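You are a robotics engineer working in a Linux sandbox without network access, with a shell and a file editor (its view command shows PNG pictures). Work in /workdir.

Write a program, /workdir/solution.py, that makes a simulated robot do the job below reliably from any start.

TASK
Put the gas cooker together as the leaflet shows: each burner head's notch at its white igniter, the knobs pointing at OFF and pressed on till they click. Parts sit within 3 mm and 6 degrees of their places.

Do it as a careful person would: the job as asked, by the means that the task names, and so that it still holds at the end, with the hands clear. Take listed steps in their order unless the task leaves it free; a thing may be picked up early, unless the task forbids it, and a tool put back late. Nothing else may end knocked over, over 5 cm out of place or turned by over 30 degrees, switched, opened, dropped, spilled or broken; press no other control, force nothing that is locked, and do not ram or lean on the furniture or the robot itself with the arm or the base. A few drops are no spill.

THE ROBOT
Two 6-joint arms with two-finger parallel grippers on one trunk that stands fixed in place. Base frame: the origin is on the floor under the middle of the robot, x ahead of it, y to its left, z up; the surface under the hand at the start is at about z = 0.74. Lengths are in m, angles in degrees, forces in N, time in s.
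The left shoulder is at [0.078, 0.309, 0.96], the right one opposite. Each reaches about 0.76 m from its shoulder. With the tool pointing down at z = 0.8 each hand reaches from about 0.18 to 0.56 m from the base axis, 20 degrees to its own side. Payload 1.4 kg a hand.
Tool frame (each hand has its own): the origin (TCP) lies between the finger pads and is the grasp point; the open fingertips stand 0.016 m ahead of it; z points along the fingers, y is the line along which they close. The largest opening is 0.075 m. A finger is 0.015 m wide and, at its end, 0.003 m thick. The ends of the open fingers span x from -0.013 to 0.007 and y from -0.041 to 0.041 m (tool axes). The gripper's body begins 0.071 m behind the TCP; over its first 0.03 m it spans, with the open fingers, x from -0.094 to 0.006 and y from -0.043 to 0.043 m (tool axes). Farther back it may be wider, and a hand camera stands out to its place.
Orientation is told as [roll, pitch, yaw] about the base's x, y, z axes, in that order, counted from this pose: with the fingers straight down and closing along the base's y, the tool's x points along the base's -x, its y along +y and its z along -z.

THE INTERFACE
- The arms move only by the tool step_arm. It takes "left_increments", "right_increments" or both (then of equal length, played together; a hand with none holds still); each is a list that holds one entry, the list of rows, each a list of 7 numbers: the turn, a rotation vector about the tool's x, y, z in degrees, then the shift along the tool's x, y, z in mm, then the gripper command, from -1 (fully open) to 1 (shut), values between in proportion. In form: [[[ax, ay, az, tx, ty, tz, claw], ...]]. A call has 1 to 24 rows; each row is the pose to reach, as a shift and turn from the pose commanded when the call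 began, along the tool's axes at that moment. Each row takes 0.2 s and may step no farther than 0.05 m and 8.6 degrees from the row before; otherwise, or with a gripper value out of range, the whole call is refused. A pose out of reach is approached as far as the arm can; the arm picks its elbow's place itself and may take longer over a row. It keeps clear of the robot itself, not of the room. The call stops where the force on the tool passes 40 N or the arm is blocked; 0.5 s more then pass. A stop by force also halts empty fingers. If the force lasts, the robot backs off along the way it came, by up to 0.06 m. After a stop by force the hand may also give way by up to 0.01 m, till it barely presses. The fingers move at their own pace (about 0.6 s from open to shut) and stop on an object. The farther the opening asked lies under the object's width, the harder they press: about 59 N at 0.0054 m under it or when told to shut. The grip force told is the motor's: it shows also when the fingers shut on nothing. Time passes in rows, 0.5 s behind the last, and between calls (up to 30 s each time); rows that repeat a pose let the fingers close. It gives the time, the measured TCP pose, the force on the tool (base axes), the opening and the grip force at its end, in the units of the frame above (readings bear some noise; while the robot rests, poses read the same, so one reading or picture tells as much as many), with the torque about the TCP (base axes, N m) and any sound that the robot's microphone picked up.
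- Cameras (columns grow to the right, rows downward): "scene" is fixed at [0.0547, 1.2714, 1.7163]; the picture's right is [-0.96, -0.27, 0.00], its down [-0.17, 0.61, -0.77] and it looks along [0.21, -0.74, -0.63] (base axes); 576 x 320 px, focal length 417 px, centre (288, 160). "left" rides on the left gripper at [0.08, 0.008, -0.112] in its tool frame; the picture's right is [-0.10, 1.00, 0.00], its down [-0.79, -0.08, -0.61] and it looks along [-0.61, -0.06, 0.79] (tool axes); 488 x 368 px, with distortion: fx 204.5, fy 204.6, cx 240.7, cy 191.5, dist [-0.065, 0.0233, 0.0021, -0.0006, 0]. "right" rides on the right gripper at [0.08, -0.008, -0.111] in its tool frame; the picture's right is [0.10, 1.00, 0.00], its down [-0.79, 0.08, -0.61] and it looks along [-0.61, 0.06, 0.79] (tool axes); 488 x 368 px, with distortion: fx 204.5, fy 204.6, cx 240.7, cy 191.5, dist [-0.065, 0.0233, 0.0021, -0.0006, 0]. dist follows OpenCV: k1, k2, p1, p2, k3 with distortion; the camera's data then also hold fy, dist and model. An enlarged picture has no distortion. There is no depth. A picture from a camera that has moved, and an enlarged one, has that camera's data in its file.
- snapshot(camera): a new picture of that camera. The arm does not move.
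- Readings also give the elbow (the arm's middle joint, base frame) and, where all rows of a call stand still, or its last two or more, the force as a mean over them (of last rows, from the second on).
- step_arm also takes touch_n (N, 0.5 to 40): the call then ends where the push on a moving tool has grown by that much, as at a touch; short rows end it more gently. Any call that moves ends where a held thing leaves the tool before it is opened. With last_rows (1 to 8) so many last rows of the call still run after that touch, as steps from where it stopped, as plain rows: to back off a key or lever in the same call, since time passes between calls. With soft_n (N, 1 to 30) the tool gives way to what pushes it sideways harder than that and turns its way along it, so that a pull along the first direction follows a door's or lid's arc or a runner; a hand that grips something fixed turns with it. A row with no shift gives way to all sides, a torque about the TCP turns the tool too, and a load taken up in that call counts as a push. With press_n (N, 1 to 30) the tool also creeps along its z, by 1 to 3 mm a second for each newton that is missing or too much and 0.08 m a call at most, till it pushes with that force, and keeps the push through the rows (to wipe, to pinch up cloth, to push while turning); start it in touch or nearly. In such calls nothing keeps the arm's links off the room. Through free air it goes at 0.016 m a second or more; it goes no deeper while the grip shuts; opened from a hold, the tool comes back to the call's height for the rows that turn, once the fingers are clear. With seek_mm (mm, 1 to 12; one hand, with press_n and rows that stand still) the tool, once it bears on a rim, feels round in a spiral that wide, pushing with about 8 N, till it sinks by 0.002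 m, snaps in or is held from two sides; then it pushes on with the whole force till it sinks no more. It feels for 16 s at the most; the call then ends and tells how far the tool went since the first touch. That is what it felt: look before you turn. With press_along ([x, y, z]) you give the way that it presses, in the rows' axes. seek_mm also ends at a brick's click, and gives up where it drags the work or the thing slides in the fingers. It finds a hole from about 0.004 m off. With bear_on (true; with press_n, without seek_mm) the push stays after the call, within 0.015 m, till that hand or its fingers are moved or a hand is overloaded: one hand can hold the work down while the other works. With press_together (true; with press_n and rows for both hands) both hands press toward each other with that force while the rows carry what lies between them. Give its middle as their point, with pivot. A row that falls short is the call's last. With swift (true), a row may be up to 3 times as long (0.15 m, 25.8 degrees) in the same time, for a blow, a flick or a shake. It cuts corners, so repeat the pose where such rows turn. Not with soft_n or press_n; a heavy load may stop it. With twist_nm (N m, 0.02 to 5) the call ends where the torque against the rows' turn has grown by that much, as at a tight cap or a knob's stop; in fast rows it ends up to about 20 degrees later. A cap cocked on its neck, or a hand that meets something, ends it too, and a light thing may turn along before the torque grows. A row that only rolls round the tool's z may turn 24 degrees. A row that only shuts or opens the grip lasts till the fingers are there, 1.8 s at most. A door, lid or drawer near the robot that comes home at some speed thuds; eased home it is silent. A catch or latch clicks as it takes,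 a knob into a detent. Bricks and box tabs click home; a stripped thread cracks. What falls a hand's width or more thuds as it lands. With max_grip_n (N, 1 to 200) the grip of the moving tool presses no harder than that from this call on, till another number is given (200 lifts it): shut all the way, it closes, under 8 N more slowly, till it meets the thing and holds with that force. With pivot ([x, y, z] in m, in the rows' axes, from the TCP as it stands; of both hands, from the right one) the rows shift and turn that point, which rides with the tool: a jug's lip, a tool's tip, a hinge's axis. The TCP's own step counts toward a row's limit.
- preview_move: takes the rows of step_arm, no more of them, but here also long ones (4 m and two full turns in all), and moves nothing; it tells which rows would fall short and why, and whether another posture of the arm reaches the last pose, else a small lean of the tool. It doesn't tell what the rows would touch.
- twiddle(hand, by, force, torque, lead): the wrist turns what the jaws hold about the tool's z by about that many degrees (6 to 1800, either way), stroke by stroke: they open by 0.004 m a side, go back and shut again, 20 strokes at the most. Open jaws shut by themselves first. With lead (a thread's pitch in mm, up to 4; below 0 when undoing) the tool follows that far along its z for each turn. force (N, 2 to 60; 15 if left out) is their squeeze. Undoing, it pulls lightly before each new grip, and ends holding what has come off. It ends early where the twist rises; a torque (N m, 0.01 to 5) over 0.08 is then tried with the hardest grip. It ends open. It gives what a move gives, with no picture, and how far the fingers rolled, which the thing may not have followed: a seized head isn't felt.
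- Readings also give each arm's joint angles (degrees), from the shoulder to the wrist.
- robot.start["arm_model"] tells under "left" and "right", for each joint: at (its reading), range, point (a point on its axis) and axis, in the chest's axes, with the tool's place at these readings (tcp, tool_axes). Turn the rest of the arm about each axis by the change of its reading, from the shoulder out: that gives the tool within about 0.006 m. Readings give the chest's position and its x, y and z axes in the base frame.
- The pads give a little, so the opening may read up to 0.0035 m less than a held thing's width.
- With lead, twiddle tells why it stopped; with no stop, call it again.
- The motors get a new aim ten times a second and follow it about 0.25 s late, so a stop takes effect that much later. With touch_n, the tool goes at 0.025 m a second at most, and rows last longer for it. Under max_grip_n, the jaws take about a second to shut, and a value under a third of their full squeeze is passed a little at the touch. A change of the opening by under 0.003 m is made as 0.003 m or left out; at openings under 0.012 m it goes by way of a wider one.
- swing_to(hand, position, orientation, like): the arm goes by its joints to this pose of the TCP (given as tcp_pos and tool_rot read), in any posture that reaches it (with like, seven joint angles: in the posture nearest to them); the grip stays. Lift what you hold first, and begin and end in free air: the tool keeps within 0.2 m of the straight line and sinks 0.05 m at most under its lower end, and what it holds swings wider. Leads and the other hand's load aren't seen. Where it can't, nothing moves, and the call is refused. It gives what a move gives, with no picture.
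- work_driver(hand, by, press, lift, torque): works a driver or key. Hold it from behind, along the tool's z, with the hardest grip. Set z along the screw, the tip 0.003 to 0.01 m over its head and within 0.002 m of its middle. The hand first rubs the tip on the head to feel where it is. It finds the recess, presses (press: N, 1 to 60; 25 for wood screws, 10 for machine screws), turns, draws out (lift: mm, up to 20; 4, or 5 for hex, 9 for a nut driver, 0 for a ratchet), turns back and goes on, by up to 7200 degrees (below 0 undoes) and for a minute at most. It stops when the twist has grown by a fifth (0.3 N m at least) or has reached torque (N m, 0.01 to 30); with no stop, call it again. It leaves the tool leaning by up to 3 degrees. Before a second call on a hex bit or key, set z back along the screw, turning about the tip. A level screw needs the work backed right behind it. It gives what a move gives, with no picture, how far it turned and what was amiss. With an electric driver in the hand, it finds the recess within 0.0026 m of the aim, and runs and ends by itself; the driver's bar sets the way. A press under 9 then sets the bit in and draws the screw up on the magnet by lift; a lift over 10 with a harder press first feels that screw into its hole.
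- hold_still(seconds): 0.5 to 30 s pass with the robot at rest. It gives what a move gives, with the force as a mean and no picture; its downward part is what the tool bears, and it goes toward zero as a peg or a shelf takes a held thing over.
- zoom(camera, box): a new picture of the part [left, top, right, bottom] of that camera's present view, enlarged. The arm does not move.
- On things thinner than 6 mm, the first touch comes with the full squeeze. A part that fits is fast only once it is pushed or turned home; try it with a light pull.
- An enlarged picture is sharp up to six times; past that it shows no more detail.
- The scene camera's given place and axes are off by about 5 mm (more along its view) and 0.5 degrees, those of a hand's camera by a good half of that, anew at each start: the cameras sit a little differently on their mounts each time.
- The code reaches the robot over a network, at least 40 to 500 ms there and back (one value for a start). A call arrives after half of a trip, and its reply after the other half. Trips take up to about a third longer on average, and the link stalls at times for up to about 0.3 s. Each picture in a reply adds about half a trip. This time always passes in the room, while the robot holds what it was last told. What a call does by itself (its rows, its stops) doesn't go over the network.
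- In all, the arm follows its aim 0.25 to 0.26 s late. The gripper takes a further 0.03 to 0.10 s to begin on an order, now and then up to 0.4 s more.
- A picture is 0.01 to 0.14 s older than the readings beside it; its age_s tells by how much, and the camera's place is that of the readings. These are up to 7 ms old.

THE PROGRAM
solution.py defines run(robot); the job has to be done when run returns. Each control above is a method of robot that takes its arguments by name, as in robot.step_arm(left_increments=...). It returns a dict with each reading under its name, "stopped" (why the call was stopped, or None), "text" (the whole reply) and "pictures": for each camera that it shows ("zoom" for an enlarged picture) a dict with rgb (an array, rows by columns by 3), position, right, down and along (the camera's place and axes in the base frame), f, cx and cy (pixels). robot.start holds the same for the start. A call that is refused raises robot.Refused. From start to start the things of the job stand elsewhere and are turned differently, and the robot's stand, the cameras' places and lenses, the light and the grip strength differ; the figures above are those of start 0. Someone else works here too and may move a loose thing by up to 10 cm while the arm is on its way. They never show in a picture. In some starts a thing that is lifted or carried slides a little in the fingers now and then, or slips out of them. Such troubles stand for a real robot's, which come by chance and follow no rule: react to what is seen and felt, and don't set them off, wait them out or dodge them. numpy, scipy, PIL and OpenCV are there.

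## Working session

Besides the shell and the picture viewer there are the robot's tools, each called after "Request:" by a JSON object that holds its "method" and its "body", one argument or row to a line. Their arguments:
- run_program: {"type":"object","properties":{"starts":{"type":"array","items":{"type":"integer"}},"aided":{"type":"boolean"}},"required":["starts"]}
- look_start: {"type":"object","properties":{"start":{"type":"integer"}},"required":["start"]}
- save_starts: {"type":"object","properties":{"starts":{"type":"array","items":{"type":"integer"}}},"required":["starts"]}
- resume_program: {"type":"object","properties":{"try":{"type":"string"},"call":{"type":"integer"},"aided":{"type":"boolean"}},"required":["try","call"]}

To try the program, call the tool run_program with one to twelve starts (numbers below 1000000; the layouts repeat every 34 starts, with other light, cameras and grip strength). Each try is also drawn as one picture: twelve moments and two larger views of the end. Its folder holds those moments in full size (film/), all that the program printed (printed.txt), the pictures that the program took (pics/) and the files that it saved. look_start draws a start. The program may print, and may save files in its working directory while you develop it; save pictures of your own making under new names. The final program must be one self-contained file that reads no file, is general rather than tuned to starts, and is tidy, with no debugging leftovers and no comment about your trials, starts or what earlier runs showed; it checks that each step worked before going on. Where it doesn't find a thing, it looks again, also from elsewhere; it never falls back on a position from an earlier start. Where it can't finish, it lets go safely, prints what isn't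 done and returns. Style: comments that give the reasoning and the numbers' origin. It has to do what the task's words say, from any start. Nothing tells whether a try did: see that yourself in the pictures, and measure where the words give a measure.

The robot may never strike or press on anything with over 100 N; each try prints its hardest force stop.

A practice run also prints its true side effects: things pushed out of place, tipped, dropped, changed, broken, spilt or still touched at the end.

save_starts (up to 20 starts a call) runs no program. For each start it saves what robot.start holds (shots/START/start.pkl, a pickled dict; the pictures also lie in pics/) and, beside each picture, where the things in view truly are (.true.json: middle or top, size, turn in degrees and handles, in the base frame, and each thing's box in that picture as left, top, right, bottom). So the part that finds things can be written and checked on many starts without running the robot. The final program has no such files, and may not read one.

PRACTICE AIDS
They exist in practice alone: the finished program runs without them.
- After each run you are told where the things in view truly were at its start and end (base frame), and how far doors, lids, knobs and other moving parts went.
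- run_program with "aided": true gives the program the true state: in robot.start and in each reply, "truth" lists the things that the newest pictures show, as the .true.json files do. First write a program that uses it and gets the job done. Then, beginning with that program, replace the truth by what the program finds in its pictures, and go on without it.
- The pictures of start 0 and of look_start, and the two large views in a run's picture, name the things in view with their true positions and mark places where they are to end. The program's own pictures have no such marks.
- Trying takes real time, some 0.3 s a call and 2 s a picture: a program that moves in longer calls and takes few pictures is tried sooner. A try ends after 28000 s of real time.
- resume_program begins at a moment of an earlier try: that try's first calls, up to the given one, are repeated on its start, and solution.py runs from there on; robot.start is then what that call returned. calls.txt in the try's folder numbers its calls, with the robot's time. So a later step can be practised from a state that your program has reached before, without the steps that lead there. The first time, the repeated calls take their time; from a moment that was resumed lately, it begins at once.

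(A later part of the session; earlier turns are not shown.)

```bash
cd /workdir && cat src/i_job.py
```

```text
# ---------------------------------------------------------------- the job

@contextmanager
def shunning(arm, T):
    """If the work at this tool pose goes wrong, the next plan avoids it.  A slip says nothing against it."""
    try:
        yield
    except Trouble as trouble:
        if "left the tool" not in str(trouble):
            arm.shunned.append(T)
        raise


class Fitting:
    """Steers the part in the fingers onto its seat, with a look after each move."""

    def __init__(self, eyes, arm, seat):
        self.eyes, self.arm, self.seat, self.kind = eyes, arm, seat, arm.load.kind
        self.shift = 0.0                                # of the aim, along the line of sight
        self.offset = np.zeros(3)                       # of a spindle from where the cooker's pose has it
        self.look()

    def look(self):
        """Measure the seat's pose, and how far the part is beside it, over it and turned from it."""
        eyes, arm = self.eyes, self.arm
        ahead = turn_z(math.atan2(arm.eye[1, 2], arm.eye[0, 2]))[:, 0]
        home = eyes.see_cooker(arm, [eyes.see_load(arm)]) @ self.seat
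        if not arm.load.grasp.fits(arm.width):
            raise Trouble(f"the {self.kind.name} has slid to another hold")
        if self.kind is KNOB:
            self.offset = eyes.see_dial(arm, raised(home, -KNOB.seated), self.offset)
        self.home = shifted(home, self.offset + self.shift * ahead)
        miss = between(self.home, arm.tool @ arm.load.held)
        self.aside, self.height, self.twist = np.linalg.norm(miss[:2]), miss[2], abs(miss[5]) * bool(self.kind.folds)

    def goal(self, height):
        return self.arm.load_to(raised(self.home, height))

    def lower_to(self, *heights, speed=0.025, free=False):
        self.arm.move(*map(self.goal, heights), speed=speed, free=free)
        self.look()

    def attempt(self, shift, rubbing):
        """Line the part up just over its seat, bring it in and push it home; False if it stays on the rim."""
        arm, kind, entry = self.arm, self.kind, self.kind.entry
        if shift != self.shift:
            self.shift = shift
            self.look()
        for _ in range(3):
            if self.aside < kind.slack and self.height > entry + 0.5 * MM:
                break
            self.lower_to(entry + 0.004, speed=0.04, free=self.height > entry + 2 * MM)
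        self.lower_to(entry - 0.005)
        if rubbing and self.height > entry - 2 * MM:
            arm.rub(self.goal(min(self.height, entry)), 2.8 * MM)
            self.look()
        for _ in range(2):
            on_rim = self.height > (entry - MM if rubbing or self.aside > 2 * MM else entry + 2 * MM)
            if arm.latched or on_rim or (self.height < 2.5 * MM and self.twist < 1.5 * DEG):
                break
            arm.press(4 if kind.rim else 1.5, self.goal(-2 * MM))   # a wide part would tip in the fingers
            self.look()
        down = self.height < max(3.2 * MM, entry / 2)
        if kind is not KNOB:
            return down
        for force in (16, 24, 30, 34):                  # such fits take 5 to 25 N, and the joints keep back some
            if down and self.twist < 3 * DEG and not arm.latched:
                arm.press(force, self.goal(0))
                if not arm.latched:
                    self.look()
        return arm.latched


class Job:
    def __init__(self, robot):
        self.world = World(robot)
        self.eyes = Eyes(robot, self.world)
        self.faults = []                                # what is amiss and cannot be mended

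    def look_round(self):
        """Calibrate both hands on their fingers and on the cooker, and find all parts."""
        world, eyes = self.world, self.eyes
        mounted = {}
        for arm in world.arms:
            rest(world, arm)
            mounted[arm] = eyes.set_mount(arm)
        eyes.find_cooker()
        middle = world.cooker[:3, 3]
        for arm in sorted(world.arms, key=lambda a: a is not world.nearest_arm(middle)):
            for swivel, height in ((0, HIGH_UP), (0.5, HIGH_UP - 0.05), (-0.5, HIGH_UP - 0.05)):
                with suppress(Trouble):                 # not every view is within both arms' reach
                    eyes.face(arm, middle, height, swivel)
                    mounted[arm] = mounted[arm] or eyes.set_mount(arm)
                    eyes.see_cooker(arm)
        eyes.survey(arm.tool[:3, 3] * (0.5, 1, 1))
        world.note_ground()

    # ------------------------------------------------------------ taking and leaving

    def over(self, arm, T, part):
        """The pose some way over T that leaves the wide open hand 12 mm of room and the part in its sight."""
        points, obstacles = hand_points(OPEN), self.world.obstacles()
        options = [arm.tool_at(arm.joints_near(raised(T, height))) for height in np.arange(0.04, 0.15, 0.01)]
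        return max(options, key=lambda P: (min(0.012, clearance(carried(P, points), obstacles)),
                                           min(0.8, in_sight(part, P @ arm.mount))))

    def pick(self, part, arm, grasp):
        """Take the part; False if it is no longer where the plan had it."""
        world, eyes, kind = self.world, self.eyes, part.kind
        planned, turn_known = part.place, part.turn_known
        arm.opening = OPEN
        travel(world, arm, self.over(arm, grasp.tool(planned @ grasp.swing, kind.way_off(grasp)), part))
        place = planned
        for closer in (False, True):
            if in_sight(part, arm.eye) > 0.4:           # else the last look has to do
                place = eyes.see_part(arm, part, 0.008 if closer else 0.02)
            if place is None:
                world.lose(part, doubted=True)
                return False
            if turn_known and not part.turn_known and not closer:
                return False
            if grasp.back is None and place[:3, 2] @ planned[:3, 2] > math.cos(10 * DEG):
                # The hand keeps its attitude over a tumbled part, as it has little room there.
                place = shifted(planned, carried(place - planned, kind.rim * UP))
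            change = between(planned, place)
            if np.linalg.norm(change[:3]) > 0.02 or np.linalg.norm(change[3:]) > 10 * DEG:
                return False
            T, poised = (grasp.tool(place @ grasp.swing, off) for off in (0, kind.way_off(grasp)))
            if not closer:
                arm.set_fingers(grasp.opening)
                if BODY.gaps(carried(T, hand_points(OPEN))).min() < 0.035 and not arm.may_go(poised, T):
                    raise Trouble("the robot's body is in the way")
                arm.move(raised(poised, 0.015), poised)
        for _ in range(3):                              # the joints stick and slip by a millimetre or two
            arm.move(T, speed=0.04, free=False)
            if np.linalg.norm(between(T, arm.tool)[:3]) < 2 * MM:
                break
        if np.linalg.norm(between(T, arm.tool)[:3]) > 6 * MM:   # shutting the fingers now would lever at things
            world.shaken = True
            arm.move(poised, speed=0.04, free=False)
            raise Trouble(f"something keeps the hand from the {kind.name}")
        part.held, part.grasp = inverse(arm.tool) @ place @ grasp.swing, grasp
        arm.hold(part)
        arm.set_fingers(0)
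        if not grasp.fits(arm.width):
            self.let_go(arm)
            if place is planned or planned[2, 3] != TABLE:      # it was never in sight, or may be no part at all
                world.lose(part, doubted=True)
            raise Trouble(f"the fingers missed the {kind.name}")
        arm.move(raised(arm.tool, 0.015), speed=0.05)
        with suppress(Trouble):                         # it is measured again before it is put anywhere
            eyes.see_load(arm)
        return True

    def let_go(self, arm):
        """Open the fingers and draw them off the part."""
        part, grasp = arm.load, arm.load.grasp
        part.place, part.held = arm.tool @ part.held, None
        arm.hold(None)
        arm.set_fingers(grasp.opening)
        T = grasp.tool(arm.tool @ inverse(grasp.place), part.kind.way_off(grasp))
        arm.move(arm.tool_at(arm.joints_near(T)), speed=0.06, free=False)

    def put_down(self, arm, spot=None):
        """Set the part down on the table, at this pose or else where it comes handy."""
        world, part = self.world, arm.load
        if spot is None:
            spots = free_spots(world, part, arm, [arm])[:3] + [part.place[:3, 3]] * int(part.place[2, 3] == TABLE)
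            grasp = Grasp(inverse(part.held), part.grasp.back, 0, part.grasp.span, part.grasp.opening)
            _, spot = landing(world, arm, part, grasp, spots)
            if spot is None:
                raise Trouble(f"there is no place to put the {part.kind.name} down")
        travel(world, arm, raised(spot, 0.02) @ inverse(part.held))
        with suppress(Trouble):                         # the table needs no exact aim
            self.eyes.see_load(arm)
        arm.move(arm.load_to(raised(spot, -3 * MM)), speed=0.04, free=False)
        self.let_go(arm)
        part.place = spot
        if tilt_of(spot) > DEG:                         # it topples from there
            world.lose(part)

    def recover(self, arm):
        """After a mishap: put down what the fingers still hold, or note that it has fallen."""
        part = arm.load
        if part is None:
            return
        arm.set_fingers(0)
        if arm.width > MM:
            return self.put_down(arm)
        part.place, part.held = arm.tool @ part.held, None
        arm.hold(None)
        self.world.lose(part)

    # ------------------------------------------------------------ putting on

    def put_on(self, arm, seat):
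        """Steer the part in the fingers onto its seat and let go of it there."""
        world, part = self.world, arm.load
        travel(world, arm, raised(world.cooker @ seat, part.kind.hover) @ inverse(part.held))
        world.shaken, shaken = True, world.shaken       # a fitting that fails may well have moved something
        fitting = Fitting(self.eyes, arm, seat)
        fitting.lower_to(part.kind.hover - 0.008, part.kind.entry + 0.006, speed=0.06, free=True)
        # The camera is least sure along its line of sight, so later attempts aim a little nearer and farther.
        # Rubbing on a head rolls it round in its cup, so what goes on a head relies on its chamfer at first.
        on_head = part.kind in (RING, LARGE_CAP, SMALL_CAP)
        if not any(fitting.attempt(shift * MM, rubbing=k > 3 or not on_head)
                   for k, shift in enumerate((0, 0, 1.3, -1.3, 0, 2.2, -2.2))):
            raise Trouble(f"the {part.kind.name} does not go on")
        part.home, part.seat, world.shaken = seat, seat, shaken
        self.let_go(arm)
        arm.follow([arm.joints_near(self.over(arm, raised(arm.tool, -0.015), part))])
        arm.set_fingers(OPEN)

    def is_home(self, part, found):
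        """Judge a sighting of a part that should be on its seat, and note it if it is good."""
        if found is None:
            return False
        miss = between(part.home, found)
        # The task allows 3 mm and 6 degrees; the rest is left for the measurement's error.  Beyond
        # that, a round part that lies level is in its recess, which leaves it less than 2 mm of play.
        if np.linalg.norm(miss[:3]) > 3.2 * MM or tilt_of(found) > 2.5 * DEG or abs(miss[5]) > 4.2 * DEG:
            return False
        part.seat = part.home @ flat(*miss[:2] * 0.7, 0, miss[5])
        return True

    def sightings(self, part):
        """Look at a part that should be on its seat from up to three sides, one after the other."""
        place = self.world.where(part)[:3, 3]
        arm = self.world.nearest_arm(place)
        for swivel in (0, 0.5, -0.5):
            with suppress(Trouble):                     # not every view is within reach
                self.eyes.face(arm, place, HOB + 0.11, swivel)
                yield self.eyes.see_seated(arm, part)

    def examine(self, part, found=None):
        """Look at a part till it is seen to be home; else note that it is not."""
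        looked = False
        for seen in self.sightings(part):
            if self.is_home(part, seen):
                return True
            found, looked = found if seen is None else seen, True
        if found is not None or (looked and not self.world.over(part)):
            self.world.unseat(part, found)
        return False

    def check(self, arm, part):
        """See that the part just put on has stayed there."""
        found = None
        with suppress(Trouble):
            found = self.eyes.see_seated(arm, part)
        if part.kind is KNOB and arm.latched:           # so it is on its spindle, too fast to be turned or drawn off
            turns = (yaw_of(seen) for seen in chain([found], self.sightings(part)) if seen is not None)
            if not any(abs(yaw) < 5 * DEG for yaw in turns):
                self.faults.append("A knob has clicked on, but it is not seen to point at OFF.")
        elif not self.is_home(part, found) and not self.examine(part, found):
            raise Trouble(f"the {part.kind.name} is not seen on its seat")

    def inspect(self):
        """Look once more at the parts that can be seen, which a hand or a falling part may have touched."""
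        world = self.world
        for part in sorted(world.parts, key=lambda p: (KINDS.index(p.kind), world.where(p)[1, 3]), reverse=True):
            if part.seat is not None and part.kind is not KNOB:
                if part.kind is TRAY or all(p.kind is SUPPORT for p in world.over(part)):
                    self.examine(part)
                if part.seat is None:                   # it hides what is under it till it has been cleared away
                    return
        world.shaken = False

    def hunt(self):
        """Find the parts that were lost.  One that was let fall over its seat may have dropped right in."""
        world, near = self.world, self.world.losses[-1]
        for kind, seat in self.open_seats():
            gap = np.linalg.norm(((world.cooker @ seat)[:3, 3] - near)[:2])
            if kind in self.eyes.missing() and kind is not KNOB and gap < 0.04:
                part = Part(kind, None)
                part.home = part.seat = seat
                world.parts.append(part)
                self.examine(part)
                break
        if self.eyes.missing():
            self.eyes.survey(near)

    # ------------------------------------------------------------ the whole

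    def open_seats(self):
        """The seats that are still empty, in the leaflet's order, and within a step from left to right."""
        world, seats = self.world, []
        for step in STEPS:
            jobs = [(kind, flat(x * MM, y * MM, kind.seated, kind.yaw)) for kind, (x, y) in step]
            seats += sorted(jobs, key=lambda job: -(world.cooker @ job[1])[1, 3])
        return [(kind, seat) for kind, seat in seats
                if not any(p.kind is kind and np.linalg.norm((p.seat - seat)[:3, 3]) < 0.01 for p in world.seated())]

    def carry(self, part, seat):
        """Bring the part one stage nearer to its seat or, without one, off the cooker."""
        world = self.world
        plan = make_plan(world, part, seat if part.turn_known else None)    # on a free spot its turn will show
        arm, grasp = plan.arm, plan.grasp
        if arm is None:
            world.lose(part, doubted=True)              # it may have been misjudged
            failure = Stuck if count_near(world.losses, world.losses[-1]) > 3 else Trouble
            raise failure(f"neither hand can get at the {part.kind.name}")
        with shunning(arm, grasp.tool(part.place @ grasp.swing)):
            if not self.pick(part, arm, grasp):
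                return
        if plan.seat is None:
            return self.put_down(arm, plan.spot)
        with shunning(arm, grasp.tool(world.cooker @ plan.seat)):
            self.put_on(arm, plan.seat)
            self.check(arm, part)
        for arm in world.arms:
            arm.shunned.clear()

    def advance(self):
        """Do what is next; False when nothing is left to do."""
        world = self.world
        for arm in world.arms:
            self.recover(arm)
        if self.eyes.missing():
            self.hunt()
        strays = [p for p in world.loose() if world.over_cooker(p.place[:3, 3])]
        if strays:
            self.carry(max(strays, key=lambda p: carried(p.place, p.kind.points)[:, 2].max()), None)
        elif world.shaken or not self.open_seats():
            self.inspect()
        else:
            kind, seat = self.open_seats()[0]
            # The left one of two like parts goes to the left seat, which is served first.
            self.carry(max((p for p in world.loose() if p.kind is kind), key=lambda p: p.place[1, 3]), seat)
            return True
        return bool(self.open_seats())

    def assemble(self):
        fewest, tries = len(WANTED), 0
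        while tries < 16:                               # a tumbled part takes up to six stages to its seat
            try:
                if not self.advance():
                    return
            except Trouble as trouble:
                print(f"Trying anew, as {trouble}.")
            left = len(self.open_seats())
            fewest, tries = min(fewest, left), 0 if left < fewest else tries + 1
        raise Stuck("a step fails again and again")

    def finish(self):
        """Leave nothing in the fingers, and the hands clear."""
        for arm in self.world.arms:
            with suppress(Trouble):
                self.recover(arm)
            if arm.load:
                with suppress(Trouble):                 # as a last resort, straight down till it touches
                    arm.send([arm.joints_near(raised(arm.tool, -k * 0.01))
                              for k in range(1, int((arm.tool[2, 3] - TABLE) / 0.01))], touch_n=10)
                with suppress(Trouble):
                    self.let_go(arm)
            with suppress(Trouble):
                rest(self.world, arm)


def run(robot):
    job = Job(robot)
    try:
        job.look_round()
        job.assemble()
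    except (Stuck, Trouble, robot.Refused) as trouble:
        print(f"Stopped, as {trouble}.")
    job.finish()
    undone = job.faults + [f"Not put on: {kind.name}." for kind, _ in job.open_seats()]
    print("\n".join(undone) or "The cooker is put together.")
```

```bash
cd /workdir && cat src/a_base.py src/h_eyes.py
```

```text
"""Put the gas cooker together.

Every thing is known by its outline.  The hand cameras fit these outlines to their pictures, which
gives a thing's pose relative to the camera to a few tenths of a millimetre.  The arms' own readings
are off by up to a centimetre, so they only carry the hand from one look to the next: each grasp and
each placing is steered by what the camera sees of the part and of its seat.

Poses are 4 x 4 matrices, lengths are metres and angles radians; shapes are written in millimetres.
"""
import math
import re
from contextlib import contextmanager, suppress
from functools import cached_property, lru_cache
from itertools import chain

import cv2
import numpy as np
from scipy.spatial import ConvexHull

cv2.setNumThreads(1)

MM = 0.001
DEG = math.pi / 180
TABLE = 0.74                # height of the table, from the task
HOB = TABLE + 0.0623        # height of the cooker's top sheet
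HIGH_UP = TABLE + 0.25      # hands at this height pass over everything
UP = np.array([0.0, 0.0, 1.0])


class Trouble(Exception):
    """A step did not work; the caller looks again and tries anew."""


class Stuck(Exception):
    """There is no way to go on."""


# ---------------------------------------------------------------- poses

def pose(rotation=None, position=(0, 0, 0)):
    T = np.eye(4)
    if rotation is not None:
        T[:3, :3] = rotation
    T[:3, 3] = position
    return T


def turn(vector):
    return cv2.Rodrigues(np.asarray(vector, float))[0]


def turn_x(a):
    c, s = math.cos(a), math.sin(a)
    return np.array([[1, 0, 0], [0, c, -s], [0, s, c]])


def turn_y(a):
    c, s = math.cos(a), math.sin(a)
    return np.array([[c, 0, s], [0, 1, 0], [-s, 0, c]])


def turn_z(a):
    c, s = math.cos(a), math.sin(a)
    return np.array([[c, -s, 0], [s, c, 0], [0, 0, 1]])


def inverse(T):
    return pose(T[:3, :3].T, -T[:3, :3].T @ T[:3, 3])


def carried(T, points):
    return np.asarray(points, float) @ T[:3, :3].T + T[:3, 3]


def from_vector(x):
    """The pose with shift x[:3] and rotation vector x[3:]."""
    return pose(turn(x[3:]), x[:3])


def to_vector(T):
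    R = T[:3, :3]
    axis = np.array([R[2, 1] - R[1, 2], R[0, 2] - R[2, 0], R[1, 0] - R[0, 1]]) / 2
    sine = np.linalg.norm(axis)
    return np.r_[T[:3, 3], axis * math.atan2(sine, (np.trace(R) - 1) / 2) / max(sine, 1e-12)]


def between(A, B):
    """B as seen from A, as a vector."""
    return to_vector(inverse(A) @ B)


def flat(x, y, z, yaw=0.0):
    return pose(turn_z(yaw), (x, y, z))


def yaw_of(T):
    return math.atan2(T[1, 0] - T[0, 1], T[0, 0] + T[1, 1])


def tilt_of(T):
    return math.acos(min(1.0, T[2, 2]))


def shifted(T, shift):
    return pose(T[:3, :3], T[:3, 3] + shift)


def raised(T, height):
    return shifted(T, height * UP)


def hand_down(heading, lean=0.0):
    """Fingers down, the camera behind them as seen along `heading`, their tips leaning ahead."""
    return turn_z(heading) @ turn_y(math.pi - lean)


def grid(reach, step):
    """Level shifts that fill a disc."""
    n = int(reach / step + 0.5)
    x, y = np.mgrid[-n:n + 1, -n:n + 1].reshape(2, -1) * step
    return np.c_[x, y, 0 * x][np.hypot(x, y) < reach + step / 2]


# ---------------------------------------------------------------- looking

GOOD = 0.45             # share of an outline that has to lie on edges; a wrong match gets about 0.3


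def levelled(T):
    return flat(*T[:3, 3], yaw_of(T))


def attitude_scores(view, kind, T, shifts, slack, fallen):
    """How well a part's outline agrees with the picture at each shift from T, for each way that it may lie."""
    scores = []
    for lying in kind.attitudes if fallen else [np.eye(4)]:
        rows = view.outline([(kind.shape, lying)], T, (), slack + 60 * kind.radius)
        on_posts = kind is SUPPORT and 85 * DEG < tilt_of(lying) < 130 * DEG    # only then is its turn known
        scores.append(view.scores(rows[(rows[:, 7] < 1) | on_posts], T, shifts, slack, fallen))
    return np.array(scores)


class Eyes:
    """Finds things.  Poses come back in the room as the looking arm reckons it, so that its own
    errors drop out of the short move that follows."""

    def __init__(self, robot, world):
        self.robot, self.world = robot, world

    def face(self, arm, target, height=HIGH_UP, swivel=0.0):
        """Bring the target into the part of the picture that the fingers leave free."""
        out, options = target - arm.foot, []
        for aside in np.arange(-40, 41, 10) * DEG:
            heading = math.atan2(out[1], out[0]) + aside
            across = turn_z(heading)[:, 1]
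            for lean in np.arange(-16, 60, 4) * DEG:
                R = hand_down(heading + swivel, lean)
                sight, eye = R @ turn_y(-16 * DEG) @ UP, R @ arm.mount[:3, 3]
                distance = (target[2] - height - eye[2]) / sight[2]
                T = pose(R, target - (out @ across) * across - distance * sight - eye)
                q, askew = arm.joints(T, 2 * DEG), abs(out @ across) / distance
                if q is not None and askew < 0.7:
                    hidden = BODY.hides(target[None], (T @ arm.mount)[:3, 3], 5 * MM)[0]
                    options.append((strain(q) + (lean + 0.2) ** 2 + 2 * askew ** 2 + hidden, T))
        obstacles = self.world.obstacles()
        for _, T in sorted(options, key=lambda option: option[0]):
            if clearance(carried(T, hand_points(OPEN)), obstacles) > 0.02:
                arm.opening = OPEN
                return travel(self.world, arm, T)
        raise Trouble("no place to look from")

    def set_mount(self, arm):
        """The fingers' outlines tell where the camera really sits; it is given to 3 mm and 0.3 degrees."""
        fingers, told = [(finger_edges(arm.width), np.eye(4))], inverse(arm.mount)
        views = [arm.picture()]
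        for side in (-1, 1):
            views.append(arm.picture(carried(arm.tool, [(0, side * arm.width / 2, z) for z in (-0.02, 0.016)]), 0.012))
        doubt = [3 * MM] * 3 + [0.3 * DEG] * 3
        rough = fit(views[:1], fingers, told, told, doubt, (), (12, 10, 8, 6, 4, 3, 2, 2))
        seen = fit(views, fingers, rough.place, told, doubt)
        if seen.quality > 0.6:
            arm.mount = inverse(seen.place)
        return seen.quality > 0.6

    # ------------------------------------------------------------ the cooker

    def scan_for_cooker(self, view, eye, middle, tilt, blockers=()):
        members = self.world.assembly()
        seen = search([view], members, inverse(eye) @ flat(*middle[:2], HOB), [0.05, 0.05, 0.01, tilt, tilt, 0.1],
                      blockers, 0.25, np.arange(0, 360, 5) * DEG, 10)
        other_way = search([view], members, seen.place @ flat(0, 0, 0, math.pi),
                           [0.02, 0.02, 0.01, tilt, tilt, 0.05], blockers, 0.03)
        return max(seen, other_way, key=lambda s: s.quality)

    def find_cooker(self):
        """The scene camera hints where to look; a hand's camera has to confirm it."""
        world = self.world
        scene = View(self.robot.snapshot(camera="scene")["pictures"]["scene"])
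        hint = scene.told @ self.scan_for_cooker(scene, scene.told, (0.5, 0.05), 1 * DEG).place
        for target in [hint[:3, 3]] + [np.array([x, y, HOB]) for x in (0.5, 0.4, 0.62) for y in (0.2, 0, -0.2, 0.4)]:
            arm = world.nearest_arm(target)
            try:
                self.face(arm, target)
            except Trouble:
                continue
            seen = self.scan_for_cooker(arm.picture(), arm.eye, target, 4 * DEG, world.blockers(arm))
            if seen.quality > GOOD:
                world.put_cooker(arm.eye @ seen.place)
                world.learn(arm, seen)
                return
        raise Stuck("the cooker is not to be seen")

    def see_cooker(self, arm, close_ups=(), but=None):
        """The cooker's pose, told by its own edges and those of the parts that are on it."""
        world = self.world
        views = [arm.picture(), *close_ups]
        prior, angle = inverse(arm.eye) @ world.cooker, world.doubt(arm)
        shift = 2 * MM + angle * np.linalg.norm(prior[:3, 3])
        doubt = [shift] * 3 + [angle] * 3
        loose = [(p.kind.shape, world.where(p)) for p in world.parts if p.held is None and (p.seat is None or p is but)]
        blockers, members = world.blockers(arm, loose), world.assembly(but)
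        seen = search(views[:1], members, prior, doubt, blockers, 2.5 * shift, (0, -1.5 * angle, 1.5 * angle), 3)
        if seen.quality < GOOD:
            moved = search(views[:1], members, prior, doubt, blockers, 0.11, np.arange(-30, 31, 3) * DEG, 6)
            if moved.quality > GOOD:
                seen = moved
                if np.linalg.norm(between(prior, seen.place)[:3]) > 4 * shift:
                    world.put_cooker(arm.eye @ seen.place)
            elif seen.quality < 0.35:                   # a grazing view shows less, but it is where it was
                raise Trouble("the cooker is not seen clearly")
        if close_ups:
            seen = fit(views, members, seen.place, seen.place, doubt, blockers)
        world.learn(arm, seen)
        return arm.eye @ seen.place

    def see_dial(self, arm, expected, otherwise):
        """How far a spindle is from its expected pose, by its own collar and mark; `otherwise` if they are hidden.

        The cooker's pose rests mostly on the burners, so it may be 3 mm off at a spindle: too much for a knob."""
        world = self.world
        view = arm.picture(carried(expected, DIAL.edge_points), 0.007)
        blockers = world.blockers(arm, [thing for thing in world.things() if thing[0] is not COOKER])
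        seen = search([view], [(DIAL, np.eye(4))], inverse(arm.eye) @ expected, [MM] * 3 + [0.2 * DEG] * 3,
                      blockers, 0.006, tries=3, level=False)
        return (arm.eye @ seen.place - expected)[:3, 3] if seen.quality > 0.5 and seen.length > 30 else otherwise

    # ------------------------------------------------------------ the parts

    def missing(self):
        return [kind for kind in KINDS if sum(p.kind is kind for p in self.world.parts) < WANTED.count(kind)]

    def look_for_new(self, arm, points, margin=0.0):
        """A picture round the points; once all parts were found, without the edges of the known things."""
        world, angle = self.world, self.world.doubt(arm)
        view = arm.picture(points, margin)
        if world.ground is not None:
            groups = [(world.assembly(), world.cooker)] + [(p.kind.members, p.place) for p in world.loose()]
            sightings = [search([view], members, inverse(arm.eye) @ T, [5 * MM] * 3 + [angle] * 3,
                                world.blockers(arm), 0.01) for members, T in groups]
            for (members, _), seen in zip(groups, sightings):
                if seen.quality > 0.3:
                    view.strike(members, seen.place)
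        return view

    def candidates(self, arm, target, least):
        """Places round the target where the outline of a missing part seems to lie, the likeliest first.

        At first the parts stand on the table; one that has fallen may lie anyhow, also on the cooker."""
        world, fallen = self.world, self.world.ground is not None
        view = self.look_for_new(arm, target + grid(0.12, 0.06), 0.05 * (fallen and SUPPORT in self.missing()))
        back, slack, found = inverse(arm.eye), 3 + fallen, []
        for kind in self.missing():
            for level in (TABLE, HOB + 0.003, HOB + 0.025) if fallen else (TABLE,):
                middle = np.r_[target[:2], level]
                T = back @ pose(position=middle)
                shifts = grid(0.22, slack * np.linalg.norm(T[:3, 3]) / view.focal[0])
                shifts = shifts[view.inside(view.project(carried(T, shifts)))
                                & (world.over_cooker(middle + shifts) == (level > TABLE))]
                for p in () if fallen else world.parts:
                    distance = np.linalg.norm((middle + shifts - p.place[:3, 3])[:, :2], axis=1)
                    shifts = shifts[distance > 0.8 * (p.kind.radius + kind.radius)]
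                if not len(shifts):
                    continue
                scores = attitude_scores(view, kind, T, shifts, slack, fallen).max(0)
                while scores.max() > least:
                    best = shifts[scores.argmax()]
                    found.append((scores.max(), kind, middle + best))
                    scores[np.linalg.norm(shifts - best, axis=1) < kind.radius] = 0
        return sorted(found, key=lambda c: -c[0])

    def identify(self, arm, guess, where):
        """Look closely at a candidate and add the part that it proves to be."""
        world, angle, back = self.world, self.world.doubt(arm), inverse(arm.eye)
        blockers, fallen = world.blockers(arm, world.things()), world.ground is not None
        view = self.look_for_new(arm, where + np.vstack([guess.points, fallen * 2 * guess.radius * UP]), 0.025)
        trials = [(kind, pose(position=where), [0.01, 0.01, 3 * MM, angle, angle, 0.1], 3)
                  for kind in KINDS if 0.6 < kind.radius / guess.radius < 1.7]
        if fallen:
            shifts, T = grid(0.024, 2 * MM), back @ pose(position=where)
            slack = round(2 * MM * view.focal[0] / np.linalg.norm(T[:3, 3]))
            scores = attitude_scores(view, guess, T, shifts, max(slack, 3), True)
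            trials += [(guess, shifted(guess.attitudes[k], where + shifts[scores[k].argmax()]),
                        [8 * MM] * 3 + [10 * DEG] * 3, 1) for k in np.argsort(-scores.max(1))[:10]]
        sightings = [(kind, locate(view, kind, back @ T, doubt, blockers, 0.006 * tries, 0, tries))
                     for kind, T, doubt, tries in trials]
        if fallen:                                      # a near miss may have caught on the wrong ones of its edges
            for _ in range(2):
                kind, seen = max(sightings, key=lambda s: s[1].length * (s[1].quality - 0.2) * s[1].weakest)
                if 0.25 < seen.quality < 0.6:
                    sightings.append((kind, locate(view, kind, seen.place, [6 * MM] * 3 + [4 * DEG] * 3, blockers,
                                                   0.008, 0)))
        # A plain outline also fits a richer one, so the length of what matches decides.
        kind, seen = max(sightings, key=lambda s: s[1].length * (s[1].quality - 0.5) * (s[1].weakest > 0.25))
        # A tumbled part shows its edges less well, but a match that is mostly hidden proves little.
        # Seen edge-on a part without posts is little more than a straight line, which many things have.
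        shown = min(1, seen.length / np.clip(view.outline(kind.members, seen.place)[:, 6].sum(), 1, 400))
        edge_on = abs(seen.place[:3, 2] @ seen.place[:3, 3]) < 0.17 * np.linalg.norm(seen.place[:3, 3])
        needed = 0.72 if edge_on and kind is not SUPPORT else 0.55
        proven = seen.quality * shown ** 0.5 > needed if fallen else seen.quality > 0.63
        if proven and seen.weakest > 0.25 and kind in self.missing():
            part = Part(kind, None)
            self.settle(arm, part, seen)
            world.parts.append(part)
            world.widen(carried(part.place, kind.points))

    def survey(self, near):
        """Look over the table and the cooker, beginning `near` a point, till no part is missing."""
        world = self.world
        targets = [np.array([x, y, TABLE]) for x in (0.28, 0.48, 0.68) for y in (-0.25, 0.03, 0.31, 0.59)]
        if world.ground is None:
            targets.sort(key=lambda t: np.linalg.norm(t - near) + world.over_cooker(t))
        else:
            targets = sorted([near, *targets], key=lambda t: np.linalg.norm((t - near)[:2]))
            targets = [np.array([*t[:2], HOB if world.over_cooker(t) else TABLE]) for t in targets]
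        for swivel, shift, least in ((0, 0, 0.13), (0.4, (0.07, 0.1, 0), 0.08), (-0.4, (-0.07, -0.1, 0), 0.08)):
            for target in targets:
                arm, tried = world.nearest_arm(target + shift), []
                try:
                    self.face(arm, target + shift, swivel=swivel)
                except Trouble:
                    continue
                known = len(world.parts)
                for _, kind, where in self.candidates(arm, target + shift, least):
                    taken = [(p.place[:3, 3], 0.8 * (p.kind.radius + kind.radius)) for p in world.parts[known:]]
                    taken += [(at, 0.02) for other, at in tried if 0.6 < kind.radius / other.radius < 1.7]
                    new = all(np.linalg.norm(where - at) > room for at, room in taken)
                    later = swivel == 0 and world.misleads(where, arm.eye[:3, 3])
                    if new and not later and len(tried) < 10 and kind in self.missing():
                        tried.append((kind, where))
                        self.identify(arm, kind, where)
                if not self.missing():
                    return
        raise Stuck("these parts are not to be seen: " + ", ".join(kind.name for kind in self.missing()))

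    def settle(self, arm, part, seen):
        """Note a loose part's place.  One that lies flat on the table also corrects the arm's errors."""
        T = arm.eye @ seen.place
        part.place, part.turn_known = T, not seen.key_missed and (part.turn_known or seen.keyed > GOOD)
        if tilt_of(T) < 5 * DEG and abs(T[2, 3] - TABLE) < 0.012:
            self.world.learn(arm, seen, flat(*T[:2, 3], TABLE, yaw_of(T)))
            T = levelled(arm.eye @ seen.place)
            part.place = flat(*T[:2, 3], TABLE, yaw_of(T))
        return T

    def see_part(self, arm, part, reach):
        """The pose of a loose part that lies within `reach` of where it is expected; else None."""
        world, kind, angle = self.world, part.kind, self.world.doubt(arm)
        view = arm.picture(carried(part.place, kind.points), reach)
        standing = part.place[2, 3] == TABLE
        doubt = [reach, reach, 2.5 * MM, angle, angle, 0.1] if standing else [6 * MM] * 3 + [4 * DEG] * 3
        seen = locate(view, kind, inverse(arm.eye) @ part.place, doubt,
                      world.blockers(arm, world.things(but=[part])), reach, 0.15)
        if seen.quality < (0.6 if standing and seen.key_missed else 0.5) or (not standing and seen.weakest < 0.15):
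            return None
        return self.settle(arm, part, seen)

    def see_load(self, arm):
        """Measure how the part sits in the fingers; gives the picture."""
        world, part = self.world, arm.load
        view = arm.picture(carried(arm.tool @ part.held, part.kind.points), 0.012)
        posts = [thing for thing in world.things() if thing[0] is SUPPORT.shape]
        doubt, blockers = [3 * MM] * 3 + [5 * DEG] * 3, world.blockers(arm, posts)[:-1]
        seen = locate(view, part.kind, inverse(arm.mount) @ part.held, doubt, blockers, 0.008)
        if part.kind is KNOB and seen.keyed < 0.6:      # only its white line tells that it has turned in the fingers
            starts = [seen.place @ flat(0, 0, 0, yaw * DEG) for yaw in (-18, -12, -6, 6, 12, 18)]
            turned = max((fit([view], KNOB.members, T, T, doubt, blockers, (4, 3, 2, 2)) for T in starts),
                         key=lambda s: s.keyed)
            if turned.keyed > max(0.6, seen.keyed + 0.15) and turned.quality > seen.quality:
                seen = turned
        # In the hand's shadow its edges may be faint; a weak match counts where it tells nothing new.
        change = between(part.held, arm.mount @ seen.place)
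        if seen.quality < (0.3 if (np.abs(change) < [MM] * 3 + [2 * DEG] * 3).all() else GOOD):
            raise Trouble(f"the {part.kind.name} is not seen in the fingers")
        part.held = arm.mount @ seen.place
        return view

    def see_seated(self, arm, part):
        """Where a part that should be on its seat is, in the cooker's frame; None if it is not near there."""
        world, kind = self.world, part.kind
        view = arm.picture(carried(world.where(part), kind.points), 0.012)
        in_room = self.see_cooker(arm, [view], but=part)    # this also corrects arm.eye
        cooker = inverse(arm.eye) @ in_room
        blockers = world.blockers(arm) + [(shape, cooker @ T, -0.3 * MM) for shape, T in world.assembly(but=part)]
        # From above, a disc tilted by some degrees looks like a level one, so a tilt has to match clearly better.
        level, free = [locate(view, kind, cooker @ part.seat, [3 * MM, 3 * MM, 4 * MM, tilt, tilt, 7 * DEG], blockers,
                              0.008, tries=tries) for tilt, tries in ((0.1 * DEG, 3), (7 * DEG, 13))]
        seen = level if level.quality > max(GOOD, free.quality - 0.03) else free
        if seen.quality < GOOD or (kind.folds and seen.keyed < 0.3):
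            return None
        # Distance is told by size alone, to some 3 mm; within that the part is taken to be at its seat's height.
        found = inverse(cooker) @ seen.place
        sight = cooker[:3, :3].T @ seen.place[:3, 3] / np.linalg.norm(seen.place[:3, 3])
        return shifted(found, sight * np.clip((kind.seated - found[2, 3]) / sight[2], -3 * MM, 3 * MM))
```

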